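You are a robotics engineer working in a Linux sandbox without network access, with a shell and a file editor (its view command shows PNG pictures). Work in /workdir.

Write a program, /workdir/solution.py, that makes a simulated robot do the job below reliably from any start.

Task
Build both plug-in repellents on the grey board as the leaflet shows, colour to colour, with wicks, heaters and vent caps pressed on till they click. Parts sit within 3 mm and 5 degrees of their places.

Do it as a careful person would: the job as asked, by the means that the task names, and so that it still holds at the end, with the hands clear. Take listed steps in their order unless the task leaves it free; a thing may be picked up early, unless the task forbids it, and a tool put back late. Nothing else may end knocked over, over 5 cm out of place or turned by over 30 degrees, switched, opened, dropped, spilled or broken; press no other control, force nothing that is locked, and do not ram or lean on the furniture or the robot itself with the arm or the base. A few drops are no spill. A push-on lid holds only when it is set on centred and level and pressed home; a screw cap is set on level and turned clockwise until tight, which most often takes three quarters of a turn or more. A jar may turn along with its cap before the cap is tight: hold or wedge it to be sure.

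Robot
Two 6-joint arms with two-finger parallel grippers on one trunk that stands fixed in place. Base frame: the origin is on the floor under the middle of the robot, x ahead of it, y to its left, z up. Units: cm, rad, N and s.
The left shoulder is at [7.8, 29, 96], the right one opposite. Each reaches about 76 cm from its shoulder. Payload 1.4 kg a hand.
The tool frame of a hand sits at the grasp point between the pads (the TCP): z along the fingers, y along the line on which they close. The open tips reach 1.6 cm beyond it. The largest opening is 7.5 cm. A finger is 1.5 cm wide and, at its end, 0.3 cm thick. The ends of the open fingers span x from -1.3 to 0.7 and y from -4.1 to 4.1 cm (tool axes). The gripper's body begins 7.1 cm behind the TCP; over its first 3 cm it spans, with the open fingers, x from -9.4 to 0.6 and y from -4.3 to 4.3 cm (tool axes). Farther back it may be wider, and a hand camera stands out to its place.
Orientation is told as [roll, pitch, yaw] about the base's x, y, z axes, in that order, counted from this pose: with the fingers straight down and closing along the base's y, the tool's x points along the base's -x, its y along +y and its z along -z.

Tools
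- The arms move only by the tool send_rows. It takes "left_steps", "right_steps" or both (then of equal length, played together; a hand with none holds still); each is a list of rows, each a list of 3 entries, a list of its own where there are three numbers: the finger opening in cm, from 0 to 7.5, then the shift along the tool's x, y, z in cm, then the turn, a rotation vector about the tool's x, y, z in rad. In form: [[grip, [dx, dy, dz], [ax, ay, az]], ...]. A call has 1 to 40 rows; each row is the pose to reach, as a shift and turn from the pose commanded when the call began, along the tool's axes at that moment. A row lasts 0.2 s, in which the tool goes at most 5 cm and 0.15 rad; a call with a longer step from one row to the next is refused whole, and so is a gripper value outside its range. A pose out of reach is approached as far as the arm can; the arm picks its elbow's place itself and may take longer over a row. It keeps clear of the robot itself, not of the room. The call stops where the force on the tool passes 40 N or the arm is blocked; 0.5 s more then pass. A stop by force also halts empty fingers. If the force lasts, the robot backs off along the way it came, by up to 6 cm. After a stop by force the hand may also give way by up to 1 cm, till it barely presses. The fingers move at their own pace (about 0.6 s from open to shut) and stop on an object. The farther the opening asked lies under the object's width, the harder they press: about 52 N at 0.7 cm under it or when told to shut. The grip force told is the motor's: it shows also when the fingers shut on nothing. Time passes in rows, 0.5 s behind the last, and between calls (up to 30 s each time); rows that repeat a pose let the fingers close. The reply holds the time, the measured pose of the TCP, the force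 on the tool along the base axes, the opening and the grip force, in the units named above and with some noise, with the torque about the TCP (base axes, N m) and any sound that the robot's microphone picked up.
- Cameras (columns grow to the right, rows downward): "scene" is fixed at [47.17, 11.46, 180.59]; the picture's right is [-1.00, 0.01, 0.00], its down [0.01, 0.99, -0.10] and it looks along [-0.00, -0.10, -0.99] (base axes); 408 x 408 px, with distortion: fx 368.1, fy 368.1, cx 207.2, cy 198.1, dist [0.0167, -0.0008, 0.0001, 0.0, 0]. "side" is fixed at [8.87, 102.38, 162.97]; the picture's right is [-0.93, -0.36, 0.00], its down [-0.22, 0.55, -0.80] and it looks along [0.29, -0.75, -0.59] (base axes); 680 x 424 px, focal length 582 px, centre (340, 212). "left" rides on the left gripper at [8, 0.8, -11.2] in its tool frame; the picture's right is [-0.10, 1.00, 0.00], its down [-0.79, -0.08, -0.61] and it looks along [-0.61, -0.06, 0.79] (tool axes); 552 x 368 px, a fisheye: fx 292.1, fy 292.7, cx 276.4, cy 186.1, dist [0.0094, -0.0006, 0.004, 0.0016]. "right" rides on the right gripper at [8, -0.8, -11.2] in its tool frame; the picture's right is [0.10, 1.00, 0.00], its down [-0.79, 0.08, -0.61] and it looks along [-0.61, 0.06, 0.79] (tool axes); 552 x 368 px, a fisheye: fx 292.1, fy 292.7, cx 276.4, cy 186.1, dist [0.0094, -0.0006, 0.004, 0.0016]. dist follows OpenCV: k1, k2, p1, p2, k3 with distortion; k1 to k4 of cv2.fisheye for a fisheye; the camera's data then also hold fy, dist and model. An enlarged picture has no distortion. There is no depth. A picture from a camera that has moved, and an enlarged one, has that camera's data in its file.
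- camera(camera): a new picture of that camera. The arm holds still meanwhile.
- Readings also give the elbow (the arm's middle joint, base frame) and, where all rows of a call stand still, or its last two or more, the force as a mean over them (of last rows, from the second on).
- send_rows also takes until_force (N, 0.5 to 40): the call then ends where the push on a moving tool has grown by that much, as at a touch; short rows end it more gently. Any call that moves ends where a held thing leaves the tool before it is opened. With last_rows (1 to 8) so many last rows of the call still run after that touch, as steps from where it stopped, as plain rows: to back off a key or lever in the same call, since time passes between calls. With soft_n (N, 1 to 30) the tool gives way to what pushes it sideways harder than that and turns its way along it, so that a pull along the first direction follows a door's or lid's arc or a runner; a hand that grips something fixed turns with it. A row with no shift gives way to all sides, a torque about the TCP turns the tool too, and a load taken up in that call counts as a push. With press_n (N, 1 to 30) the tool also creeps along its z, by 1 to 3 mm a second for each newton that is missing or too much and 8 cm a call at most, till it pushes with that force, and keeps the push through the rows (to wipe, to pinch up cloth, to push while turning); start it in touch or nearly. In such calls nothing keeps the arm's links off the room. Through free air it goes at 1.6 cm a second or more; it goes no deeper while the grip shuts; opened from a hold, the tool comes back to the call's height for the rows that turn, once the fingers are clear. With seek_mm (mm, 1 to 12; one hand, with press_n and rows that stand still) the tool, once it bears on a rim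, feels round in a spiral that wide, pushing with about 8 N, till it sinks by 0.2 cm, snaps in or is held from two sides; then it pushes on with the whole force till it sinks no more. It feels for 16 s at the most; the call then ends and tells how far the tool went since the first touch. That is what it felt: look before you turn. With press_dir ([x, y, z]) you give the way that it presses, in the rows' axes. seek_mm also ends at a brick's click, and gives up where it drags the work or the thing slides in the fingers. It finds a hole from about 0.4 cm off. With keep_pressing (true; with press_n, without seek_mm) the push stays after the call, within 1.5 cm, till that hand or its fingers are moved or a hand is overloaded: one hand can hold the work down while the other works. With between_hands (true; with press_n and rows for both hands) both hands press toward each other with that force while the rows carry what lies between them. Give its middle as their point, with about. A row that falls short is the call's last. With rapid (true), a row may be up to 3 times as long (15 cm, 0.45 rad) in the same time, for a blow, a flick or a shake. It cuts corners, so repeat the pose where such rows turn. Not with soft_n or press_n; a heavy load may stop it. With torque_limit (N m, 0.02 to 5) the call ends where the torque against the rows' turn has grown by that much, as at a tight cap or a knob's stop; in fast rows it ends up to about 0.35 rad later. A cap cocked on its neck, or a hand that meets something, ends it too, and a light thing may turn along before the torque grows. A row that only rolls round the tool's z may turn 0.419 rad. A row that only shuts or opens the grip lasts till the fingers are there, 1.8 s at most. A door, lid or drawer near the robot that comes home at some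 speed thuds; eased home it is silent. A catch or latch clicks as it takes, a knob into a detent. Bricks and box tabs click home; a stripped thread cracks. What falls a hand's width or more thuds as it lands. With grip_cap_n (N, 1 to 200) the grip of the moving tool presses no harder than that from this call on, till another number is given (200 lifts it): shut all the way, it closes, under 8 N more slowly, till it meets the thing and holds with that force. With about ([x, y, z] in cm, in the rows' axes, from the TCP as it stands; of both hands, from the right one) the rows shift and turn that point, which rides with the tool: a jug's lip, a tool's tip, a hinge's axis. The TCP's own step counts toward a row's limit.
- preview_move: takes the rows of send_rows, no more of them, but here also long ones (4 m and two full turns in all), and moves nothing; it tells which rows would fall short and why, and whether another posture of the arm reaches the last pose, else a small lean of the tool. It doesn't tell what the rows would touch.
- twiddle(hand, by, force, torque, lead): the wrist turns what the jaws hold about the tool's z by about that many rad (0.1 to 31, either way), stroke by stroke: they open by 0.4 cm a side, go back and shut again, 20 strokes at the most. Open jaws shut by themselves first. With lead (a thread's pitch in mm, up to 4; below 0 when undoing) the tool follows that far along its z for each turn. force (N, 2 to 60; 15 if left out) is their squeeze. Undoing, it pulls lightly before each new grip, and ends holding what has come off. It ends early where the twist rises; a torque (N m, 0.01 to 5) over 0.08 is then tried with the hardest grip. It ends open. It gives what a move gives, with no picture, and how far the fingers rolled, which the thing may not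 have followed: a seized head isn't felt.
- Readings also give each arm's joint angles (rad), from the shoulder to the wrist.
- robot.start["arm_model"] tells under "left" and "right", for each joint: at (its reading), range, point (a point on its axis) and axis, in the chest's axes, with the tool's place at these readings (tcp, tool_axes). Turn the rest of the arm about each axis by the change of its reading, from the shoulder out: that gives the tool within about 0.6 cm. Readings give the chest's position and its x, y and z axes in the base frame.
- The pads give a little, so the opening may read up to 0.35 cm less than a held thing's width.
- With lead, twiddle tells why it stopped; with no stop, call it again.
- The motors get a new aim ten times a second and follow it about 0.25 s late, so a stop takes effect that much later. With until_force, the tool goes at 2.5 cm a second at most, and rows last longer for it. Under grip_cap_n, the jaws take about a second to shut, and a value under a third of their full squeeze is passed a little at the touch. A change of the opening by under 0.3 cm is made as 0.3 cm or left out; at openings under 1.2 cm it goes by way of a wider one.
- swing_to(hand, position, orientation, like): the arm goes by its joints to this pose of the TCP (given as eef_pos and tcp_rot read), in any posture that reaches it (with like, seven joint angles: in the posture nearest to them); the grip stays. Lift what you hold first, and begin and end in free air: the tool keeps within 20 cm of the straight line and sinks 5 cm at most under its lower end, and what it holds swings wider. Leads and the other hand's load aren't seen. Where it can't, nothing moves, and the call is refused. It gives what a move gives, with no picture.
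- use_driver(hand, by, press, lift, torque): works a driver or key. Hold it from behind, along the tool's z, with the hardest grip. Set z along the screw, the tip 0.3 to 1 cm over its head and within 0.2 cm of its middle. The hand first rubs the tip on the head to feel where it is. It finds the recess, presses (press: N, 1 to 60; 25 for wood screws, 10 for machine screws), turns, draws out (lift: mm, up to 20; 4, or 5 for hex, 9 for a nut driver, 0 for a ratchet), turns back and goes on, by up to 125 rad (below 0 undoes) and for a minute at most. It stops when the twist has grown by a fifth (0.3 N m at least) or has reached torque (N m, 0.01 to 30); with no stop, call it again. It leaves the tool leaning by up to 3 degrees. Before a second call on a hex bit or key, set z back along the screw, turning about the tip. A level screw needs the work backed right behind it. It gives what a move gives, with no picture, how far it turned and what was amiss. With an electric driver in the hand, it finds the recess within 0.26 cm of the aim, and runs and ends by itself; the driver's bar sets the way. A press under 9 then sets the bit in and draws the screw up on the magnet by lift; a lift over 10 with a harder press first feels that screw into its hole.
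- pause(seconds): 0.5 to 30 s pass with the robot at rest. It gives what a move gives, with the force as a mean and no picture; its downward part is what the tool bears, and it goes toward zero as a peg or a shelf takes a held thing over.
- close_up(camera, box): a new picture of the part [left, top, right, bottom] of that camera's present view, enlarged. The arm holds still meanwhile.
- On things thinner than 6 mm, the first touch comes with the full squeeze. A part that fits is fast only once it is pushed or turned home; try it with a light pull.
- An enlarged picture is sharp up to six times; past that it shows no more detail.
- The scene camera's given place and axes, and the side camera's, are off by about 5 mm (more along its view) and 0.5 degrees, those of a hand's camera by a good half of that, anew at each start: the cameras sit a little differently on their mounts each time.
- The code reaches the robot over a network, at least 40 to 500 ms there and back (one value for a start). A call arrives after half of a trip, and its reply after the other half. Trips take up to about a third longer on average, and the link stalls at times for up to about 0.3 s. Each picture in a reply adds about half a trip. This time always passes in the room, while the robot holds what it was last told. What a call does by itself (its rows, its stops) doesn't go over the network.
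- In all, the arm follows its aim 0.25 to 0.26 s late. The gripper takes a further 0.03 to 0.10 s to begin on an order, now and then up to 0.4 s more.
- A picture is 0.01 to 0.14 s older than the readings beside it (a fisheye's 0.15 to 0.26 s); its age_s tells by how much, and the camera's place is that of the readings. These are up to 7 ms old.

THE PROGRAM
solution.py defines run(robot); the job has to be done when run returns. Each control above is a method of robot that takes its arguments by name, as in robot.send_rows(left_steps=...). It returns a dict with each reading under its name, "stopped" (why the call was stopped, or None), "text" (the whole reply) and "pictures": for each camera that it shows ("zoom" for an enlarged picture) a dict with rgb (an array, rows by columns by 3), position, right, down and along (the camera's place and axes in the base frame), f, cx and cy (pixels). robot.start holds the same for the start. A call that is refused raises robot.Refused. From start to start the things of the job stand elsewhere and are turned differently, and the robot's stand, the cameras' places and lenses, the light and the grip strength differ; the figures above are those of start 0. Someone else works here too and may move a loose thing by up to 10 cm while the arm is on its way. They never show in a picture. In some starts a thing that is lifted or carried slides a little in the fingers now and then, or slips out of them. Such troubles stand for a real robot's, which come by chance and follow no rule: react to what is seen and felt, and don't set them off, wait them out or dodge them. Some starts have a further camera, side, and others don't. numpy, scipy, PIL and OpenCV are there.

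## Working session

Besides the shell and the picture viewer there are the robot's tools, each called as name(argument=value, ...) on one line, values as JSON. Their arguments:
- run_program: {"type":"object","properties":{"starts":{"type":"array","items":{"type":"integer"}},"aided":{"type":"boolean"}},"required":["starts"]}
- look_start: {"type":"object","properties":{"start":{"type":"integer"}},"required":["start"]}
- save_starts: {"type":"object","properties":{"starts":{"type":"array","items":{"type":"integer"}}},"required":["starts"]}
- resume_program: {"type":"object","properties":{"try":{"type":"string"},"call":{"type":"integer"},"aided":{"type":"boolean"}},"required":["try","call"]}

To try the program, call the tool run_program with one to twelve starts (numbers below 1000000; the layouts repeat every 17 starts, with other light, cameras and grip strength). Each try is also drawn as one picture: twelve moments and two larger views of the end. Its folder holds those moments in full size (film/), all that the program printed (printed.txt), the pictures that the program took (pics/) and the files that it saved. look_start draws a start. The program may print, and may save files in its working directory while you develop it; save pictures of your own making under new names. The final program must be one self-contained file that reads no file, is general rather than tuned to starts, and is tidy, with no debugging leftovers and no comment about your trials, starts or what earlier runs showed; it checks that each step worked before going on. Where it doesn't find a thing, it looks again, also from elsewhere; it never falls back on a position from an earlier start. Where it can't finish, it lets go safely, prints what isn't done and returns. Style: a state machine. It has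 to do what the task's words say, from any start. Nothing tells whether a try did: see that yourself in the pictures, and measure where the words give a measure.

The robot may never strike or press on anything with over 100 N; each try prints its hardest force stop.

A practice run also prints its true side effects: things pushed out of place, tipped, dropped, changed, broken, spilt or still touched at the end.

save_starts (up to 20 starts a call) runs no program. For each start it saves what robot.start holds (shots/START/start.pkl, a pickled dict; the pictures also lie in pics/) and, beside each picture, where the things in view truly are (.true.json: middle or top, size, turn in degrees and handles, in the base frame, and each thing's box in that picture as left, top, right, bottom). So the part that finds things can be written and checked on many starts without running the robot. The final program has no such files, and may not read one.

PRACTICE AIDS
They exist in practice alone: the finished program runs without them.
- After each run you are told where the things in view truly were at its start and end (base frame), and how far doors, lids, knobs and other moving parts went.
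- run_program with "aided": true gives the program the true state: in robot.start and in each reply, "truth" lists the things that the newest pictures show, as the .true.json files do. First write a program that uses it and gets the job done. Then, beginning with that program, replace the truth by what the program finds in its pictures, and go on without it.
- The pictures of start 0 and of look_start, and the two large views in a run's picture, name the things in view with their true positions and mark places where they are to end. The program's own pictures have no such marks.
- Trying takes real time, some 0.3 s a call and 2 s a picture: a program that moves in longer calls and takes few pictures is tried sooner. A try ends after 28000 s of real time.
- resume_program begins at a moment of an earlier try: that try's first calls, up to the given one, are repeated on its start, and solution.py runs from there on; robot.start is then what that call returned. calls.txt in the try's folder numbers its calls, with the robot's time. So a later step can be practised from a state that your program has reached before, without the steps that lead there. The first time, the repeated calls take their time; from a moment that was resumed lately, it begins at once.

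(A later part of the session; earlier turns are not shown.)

run_program(starts=[102,103,104,109,110,112])

```text
start 102: the program ran to its end; ended at 28 s after 14 calls; force stops 0; side effects: none; picture: runs/009_start102/film.png
truly, at the start (base frame, cm): repellent board middle [53.1, 6.1, 77.2], turned 105.0 degrees; refill bottle middle [43.9, 37.7, 76.7], turned -81.0 degrees; refill bottle middle [65.3, -25.0, 76.7], turned -135.0 degrees; wick plug middle [37.1, 22.2, 75.1], turned -18.0 degrees; orange heater middle [55.6, 24.0, 79.7], turned -84.0 degrees; orange vent cap middle [37.3, 32.3, 74.8], turned -55.0 degrees; wick plug middle [37.1, 14.0, 75.1], turned 23.0 degrees; blue heater middle [51.2, -16.5, 79.7], turned -98.0 degrees; blue vent cap middle [39.3, 5.6, 74.8], turned 43.0 degrees; parts block middle [48.0, -16.0, 76.3], turned -98.0 degrees; parts block middle [52.4, 23.7, 76.3], turned -84.0 degrees
truly, at the end (base frame, cm): repellent board middle [53.1, 6.1, 77.2], turned 105.0 degrees; refill bottle middle [43.9, 37.7, 76.7], turned -81.0 degrees; refill bottle middle [65.3, -25.0, 76.7], turned -135.0 degrees; wick plug middle [37.1, 22.2, 75.1], turned -18.0 degrees; orange heater middle [55.6, 24.0, 79.7], turned -84.0 degrees; orange vent cap middle [37.3, 32.3, 74.8], turned -55.0 degrees; wick plug middle [37.1, 14.0, 75.1], turned 23.0 degrees; blue heater middle [51.2, -16.5, 79.7], turned -98.0 degrees; blue vent cap middle [39.3, 5.6, 74.8], turned 43.0 degrees
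[('board', [53.0, 6.0]), ('leaflet', [71.0, 4.0]), ('block', [47.0, -16.0]), ('block', [52.0, 24.0]), ('heater', [55.0, 24.0]), ('heater', [50.0, -16.0]), ('cap', [37.0, 33.0]), ('cap', [39.0, 6.0]), ('bottle', [65.0, -25.0]), ('bottle', [44.0, 38.0]), ('wick', [37.0, 22.0]), ('wick', [37.0, 14.0])]

start 103: the program ran to its end; ended at 26 s after 14 calls; force stops 0; side effects: none; picture: runs/009_start103/film.png
truly, at the start (base frame, cm): repellent board middle [53.5, 15.6, 77.2], turned -92.0 degrees; refill bottle middle [43.3, 54.4, 76.7], turned 77.0 degrees; refill bottle middle [37.0, 19.3, 76.7], turned -115.0 degrees; wick plug middle [37.8, 29.8, 75.1], turned 42.0 degrees; orange heater middle [55.5, 33.4, 79.7], turned -90.0 degrees; orange vent cap middle [51.2, 43.1, 74.8], turned -133.0 degrees; wick plug middle [54.5, -25.8, 75.1], turned -142.0 degrees; blue heater middle [56.3, -2.5, 79.7], turned -85.0 degrees; blue vent cap middle [38.6, 7.9, 74.8], turned -50.0 degrees; parts block middle [53.1, -2.8, 76.3], turned -85.0 degrees; parts block middle [52.3, 33.4, 76.3], turned -90.0 degrees
truly, at the end (base frame, cm): repellent board middle [53.5, 15.6, 77.2], turned -92.0 degrees; refill bottle middle [43.3, 54.4, 76.7], turned 77.0 degrees; refill bottle middle [37.0, 19.3, 76.7], turned -115.0 degrees; wick plug middle [37.8, 29.8, 75.1], turned 42.0 degrees; orange heater middle [55.5, 33.4, 79.7], turned -90.0 degrees; orange vent cap middle [51.2, 43.1, 74.8], turned -133.0 degrees; wick plug middle [54.5, -25.8, 75.1], turned -142.0 degrees; blue heater middle [56.3, -2.5, 79.7], turned -85.0 degrees; blue vent cap middle [38.6, 7.9, 74.8], turned -50.0 degrees
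[('board', [54.0, 15.0]), ('leaflet', [73.0, 15.0]), ('block', [53.0, -3.0]), ('block', [53.0, 33.0]), ('heater', [56.0, 33.0]), ('heater', [57.0, -3.0]), ('cap', [52.0, 43.0]), ('cap', [39.0, 8.0]), ('bottle', [37.0, 19.0]), ('bottle', [44.0, 55.0]), ('wick', [38.0, 30.0]), ('wick', [55.0, -26.0])]

start 104: the program ran to its end; ended at 22 s after 14 calls; force stops 0; side effects: none; picture: runs/009_start104/film.png
truly, at the start (base frame, cm): repellent board middle [44.3, 5.0, 77.2], turned -90.0 degrees; refill bottle middle [33.9, 19.4, 76.7], turned -159.0 degrees; refill bottle middle [54.5, -26.0, 76.7], turned 179.0 degrees; wick plug middle [30.0, -7.5, 75.1], turned -121.0 degrees; orange heater middle [45.5, 28.2, 79.7], turned -93.0 degrees; orange vent cap middle [51.1, 36.1, 74.8], turned -68.0 degrees; wick plug middle [44.9, -24.9, 75.1], turned 175.0 degrees; blue heater middle [46.4, -16.3, 79.7], turned -98.0 degrees; blue vent cap middle [27.2, 3.5, 74.8], turned -151.0 degrees; pink gift box lid flap middle [39.3, -55.2, 74.1], turned to 0.0 degrees (shut 90.0, open 0.0); pink gift box left lid wing middle [29.0, -63.8, 74.1], turned to 0.0 degrees (shut 90.0, open 0.0); parts block middle [42.3, 28.4, 76.3], turned -93.0 degrees; pink gift box lid middle [39.3, -64.0, 74.1], turned to 0.0 degrees (shut 90.0, open 0.0); pink gift box left back ear middle [28.0, -73.4, 74.1], turned to 0.0 degrees (shut 90.0, open 0.0); pink gift box right lid wing middle [49.6, -63.8, 74.1], turned to 0.0 degrees (shut 90.0, open 0.0); pink gift box back wall middle [39.3, -73.3, 74.1], turned to -0.0 degrees (shut 90.0, open 0.0)
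truly, at the end (base frame, cm): repellent board middle [44.3, 5.0, 77.2], turned -90.0 degrees; refill bottle middle [33.9, 19.4, 76.7], turned -159.0 degrees; refill bottle middle [54.5, -26.0, 76.7], turned 179.0 degrees; wick plug middle [30.0, -7.5, 75.1], turned -121.0 degrees; orange heater middle [45.5, 28.2, 79.7], turned -93.0 degrees; orange vent cap middle [51.1, 36.1, 74.8], turned -68.0 degrees; wick plug middle [44.9, -24.9, 75.1], turned 175.0 degrees; blue heater middle [46.4, -16.3, 79.7], turned -98.0 degrees; blue vent cap middle [27.2, 3.5, 74.8], turned -151.0 degrees
truly, parts that move: pink gift box lid flap turns from 90 (shut) to 0 (open) degrees: 0 at the start, 0 to 0 on the way, 0 at the end; pink gift box left lid wing turns from 90 (shut) to 0 (open) degrees: 0 at the start, 0 to 0 on the way, 0 at the end; pink gift box lid turns from 90 (shut) to 0 (open) degrees: 0 at the start, 0 to 0 on the way, 0 at the end; pink gift box left back ear turns from 90 (shut) to 0 (open) degrees: 0 at the start, 0 to 0 on the way, 0 at the end; pink gift box right lid wing turns from 90 (shut) to 0 (open) degrees: 0 at the start, 0 to 0 on the way, 0 at the end; pink gift box back wall turns from 90 (shut) to 0 (open) degrees: -0 at the start, -0 to -0 on the way, -0 at the end
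[('board', [44.0, 4.0]), ('leaflet', [62.0, 1.0]), ('block', [42.0, 27.0]), ('block', [44.0, -17.0]), ('heater', [46.0, 27.0]), ('heater', [47.0, -17.0]), ('cap', [51.0, 35.0]), ('cap', [27.0, 2.0]), ('bottle', [55.0, -27.0]), ('bottle', [34.0, 18.0]), ('wick', [45.0, -26.0]), ('wick', [30.0, -9.0])]

start 109: the program ran to its end; ended at 20 s after 14 calls; force stops 0; side effects: none; picture: runs/009_start109/film.png
truly, at the start (base frame, cm): repellent board middle [57.3, 0.4, 77.2], turned -77.0 degrees; refill bottle middle [50.4, 32.8, 76.7], turned -42.0 degrees; refill bottle middle [42.8, -10.5, 76.7], turned -66.0 degrees; wick plug middle [42.6, 3.8, 75.1], turned -122.0 degrees; orange heater middle [57.5, 19.0, 79.7], turned -90.0 degrees; orange vent cap middle [66.1, 33.0, 74.8], turned -25.0 degrees; wick plug middle [44.7, -26.0, 75.1], turned 145.0 degrees; blue heater middle [61.9, -19.6, 79.7], turned -80.0 degrees; blue vent cap middle [55.0, -31.0, 74.8], turned -93.0 degrees; parts block middle [58.8, -20.1, 76.3], turned -80.0 degrees; parts block middle [54.3, 19.1, 76.3], turned -90.0 degrees
truly, at the end (base frame, cm): repellent board middle [57.3, 0.4, 77.2], turned -77.0 degrees; refill bottle middle [50.4, 32.8, 76.7], turned -42.0 degrees; refill bottle middle [42.8, -10.5, 76.7], turned -66.0 degrees; wick plug middle [42.6, 3.8, 75.1], turned -122.0 degrees; orange heater middle [57.5, 19.0, 79.7], turned -90.0 degrees; orange vent cap middle [66.1, 33.0, 74.8], turned -25.0 degrees; wick plug middle [44.7, -26.0, 75.1], turned 145.0 degrees; blue heater middle [61.9, -19.6, 79.7], turned -80.0 degrees; blue vent cap middle [55.0, -31.0, 74.8], turned -93.0 degrees
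[('board', [58.0, 1.0]), ('leaflet', [78.0, 0.0]), ('block', [60.0, -20.0]), ('block', [55.0, 19.0]), ('heater', [58.0, 19.0]), ('heater', [63.0, -19.0]), ('cap', [67.0, 33.0]), ('cap', [56.0, -31.0]), ('bottle', [51.0, 33.0]), ('bottle', [44.0, -10.0]), ('wick', [44.0, 4.0]), ('wick', [46.0, -26.0])]

start 110: the program ran to its end; ended at 28 s after 14 calls; force stops 0; side effects: none; picture: runs/009_start110/film.png
truly, at the start (base frame, cm): repellent board middle [47.7, 7.9, 77.2], turned 132.0 degrees; refill bottle middle [61.7, 20.9, 76.7], turned 22.0 degrees; refill bottle middle [47.0, -27.1, 76.7], turned 153.0 degrees; wick plug middle [58.6, 31.3, 75.1], turned 7.0 degrees; orange heater middle [74.5, 22.8, 79.7], turned -137.0 degrees; orange vent cap middle [75.5, 43.5, 74.8], turned 86.0 degrees; wick plug middle [64.6, 12.7, 75.1], turned -161.0 degrees; blue heater middle [43.6, -7.9, 79.7], turned -133.0 degrees; blue vent cap middle [29.4, 5.0, 74.8], turned 145.0 degrees; parts block middle [41.3, -5.7, 76.3], turned -133.0 degrees; pink gift box lid flap middle [10.0, -31.5, 74.1], turned to 0.0 degrees (shut 90.0, open 0.0); leaflet middle [70.1, -6.9, 87.3], turned -135.0 degrees
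truly, at the end (base frame, cm): repellent board middle [47.7, 7.9, 77.2], turned 132.0 degrees; refill bottle middle [61.7, 20.9, 76.7], turned 22.0 degrees; refill bottle middle [47.0, -27.1, 76.7], turned 153.0 degrees; wick plug middle [58.6, 31.3, 75.1], turned 7.0 degrees; orange heater middle [74.5, 22.8, 79.7], turned -137.0 degrees; orange vent cap middle [75.5, 43.5, 74.8], turned 86.0 degrees; wick plug middle [64.6, 12.7, 75.1], turned -161.0 degrees; blue heater middle [43.6, -7.9, 79.7], turned -133.0 degrees; blue vent cap middle [29.4, 5.0, 74.8], turned 145.0 degrees; leaflet middle [11.4, -65.1, 87.3], turned -135.0 degrees; pink gift box right back ear middle [5.1, -52.3, 74.1], turned to 0.0 degrees (shut 90.0, open 0.0); pink gift box right lid wing middle [11.2, -44.8, 74.1], turned to 0.0 degrees (shut 90.0, open 0.0); pink gift box back wall middle [-2.8, -44.3, 74.1], turned to -0.0 degrees (shut 90.0, open 0.0); pink gift box right side middle [-1.8, -59.2, 74.1], turned to 0.0 degrees (shut 90.0, open 0.0); pink gift box lid middle [3.7, -37.7, 74.1], turned to 0.0 degrees (shut 90.0, open 0.0); pink gift box middle [-9.8, -51.2, 74.1], turned -45.0 degrees
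truly, parts that move: pink gift box lid flap turns from 90 (shut) to 0 (open) degrees: 0 at the start, 0 to 0 on the way, 0 at the end; pink gift box right lid wing turns from 90 (shut) to 0 (open) degrees: 0 at the start, 0 to 0 on the way, 0 at the end; pink gift box front wall turns from 90 (shut) to 0 (open) degrees: -0 at the start, -0 to -0 on the way, -0 at the end; pink gift box left side turns from 90 (shut) to 0 (open) degrees: 0 at the start, 0 to 0 on the way, 0 at the end; pink gift box wall top turns from 90 (shut) to 0 (open) degrees: -0 at the start, -0 to -0 on the way, -0 at the end; pink gift box right back ear turns from 90 (shut) to 0 (open) degrees: 0 at the start, 0 to 0 on the way, 0 at the end; pink gift box back wall turns from 90 (shut) to 0 (open) degrees: -0 at the start, -0 to -0 on the way, -0 at the end; pink gift box right side turns from 90 (shut) to 0 (open) degrees: 0 at the start, 0 to 0 on the way, 0 at the end
[('board', [48.0, 8.0]), ('leaflet', [69.0, -5.0]), ('block', [41.0, -5.0]), ('block', [73.0, 26.0]), ('heater', [75.0, 23.0]), ('heater', [44.0, -7.0]), ('cap', [76.0, 44.0]), ('cap', [29.0, 6.0]), ('bottle', [47.0, -27.0]), ('bottle', [62.0, 21.0]), ('wick', [59.0, 32.0]), ('wick', [65.0, 13.0])]

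start 112: the program ran to its end; ended at 21 s after 14 calls; force stops 0; side effects: none; picture: runs/009_start112/film.png
truly, at the start (base frame, cm): repellent board middle [51.3, 12.4, 77.2], turned -16.0 degrees; refill bottle middle [56.5, 28.0, 76.7], turned 113.0 degrees; refill bottle middle [42.9, -30.4, 76.7], turned -34.0 degrees; wick plug middle [63.2, 34.5, 75.1], turned -173.0 degrees; orange heater middle [71.2, 19.5, 79.7], turned -142.0 degrees; orange vent cap middle [76.3, 30.8, 74.8], turned 162.0 degrees; wick plug middle [33.8, -19.5, 75.1], turned 98.0 degrees; blue heater middle [39.6, -6.1, 79.7], turned -119.0 degrees; blue vent cap middle [22.1, -10.8, 74.8], turned 58.0 degrees; parts block middle [36.8, -4.5, 76.3], turned -119.0 degrees; pink gift box lid flap middle [10.0, -31.5, 74.1], turned to 0.0 degrees (shut 90.0, open 0.0); leaflet middle [68.2, -8.7, 87.3], turned -136.0 degrees; pink gift box lid middle [3.7, -37.7, 74.1], turned to 0.0 degrees (shut 90.0, open 0.0)
truly, at the end (base frame, cm): repellent board middle [51.3, 12.4, 77.2], turned -16.0 degrees; refill bottle middle [56.5, 28.0, 76.7], turned 113.0 degrees; refill bottle middle [42.9, -30.4, 76.7], turned -34.0 degrees; wick plug middle [63.2, 34.5, 75.1], turned -173.0 degrees; orange heater middle [71.2, 19.5, 79.7], turned -142.0 degrees; orange vent cap middle [76.3, 30.8, 74.8], turned 162.0 degrees; wick plug middle [33.8, -19.5, 75.1], turned 98.0 degrees; blue heater middle [39.6, -6.1, 79.7], turned -119.0 degrees; blue vent cap middle [22.1, -10.8, 74.8], turned 58.0 degrees; leaflet middle [11.4, -65.1, 87.3], turned -135.0 degrees; pink gift box right back ear middle [5.1, -52.3, 74.1], turned to 0.0 degrees (shut 90.0, open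 0.0); pink gift box right lid wing middle [11.2, -44.8, 74.1], turned to 0.0 degrees (shut 90.0, open 0.0); pink gift box back wall middle [-2.9, -44.3, 74.1], turned to -0.0 degrees (shut 90.0, open 0.0); pink gift box lid middle [3.7, -37.7, 74.1], turned to 0.0 degrees (shut 90.0, open 0.0); pink gift box right side middle [-1.8, -59.2, 74.1], turned to 0.0 degrees (shut 90.0, open 0.0); pink gift box middle [-9.8, -51.2, 74.1], turned -45.0 degrees
truly, parts that move: pink gift box lid flap turns from 90 (shut) to 0 (open) degrees: 0 at the start, 0 to 0 on the way, 0 at the end; pink gift box lid turns from 90 (shut) to 0 (open) degrees: 0 at the start, 0 to 0 on the way, 0 at the end; pink gift box right lid wing turns from 90 (shut) to 0 (open) degrees: 0 at the start, 0 to 0 on the way, 0 at the end; pink gift box front wall turns from 90 (shut) to 0 (open) degrees: -0 at the start, -0 to -0 on the way, -0 at the end; pink gift box left side turns from 90 (shut) to 0 (open) degrees: 0 at the start, 0 to 0 on the way, 0 at the end; pink gift box right back ear turns from 90 (shut) to 0 (open) degrees: 0 at the start, 0 to 0 on the way, 0 at the end; pink gift box back wall turns from 90 (shut) to 0 (open) degrees: -0 at the start, -0 to -0 on the way, -0 at the end; pink gift box right side turns from 90 (shut) to 0 (open) degrees: 0 at the start, 0 to 0 on the way, 0 at the end
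[('board', [51.0, 12.0]), ('leaflet', [67.0, -8.0]), ('block', [69.0, 22.0]), ('block', [37.0, -5.0]), ('heater', [71.0, 19.0]), ('heater', [40.0, -6.0]), ('cap', [76.0, 30.0]), ('cap', [22.0, -11.0]), ('bottle', [57.0, 28.0]), ('bottle', [43.0, -31.0]), ('wick', [63.0, 34.0]), ('wick', [34.0, -20.0])]
```

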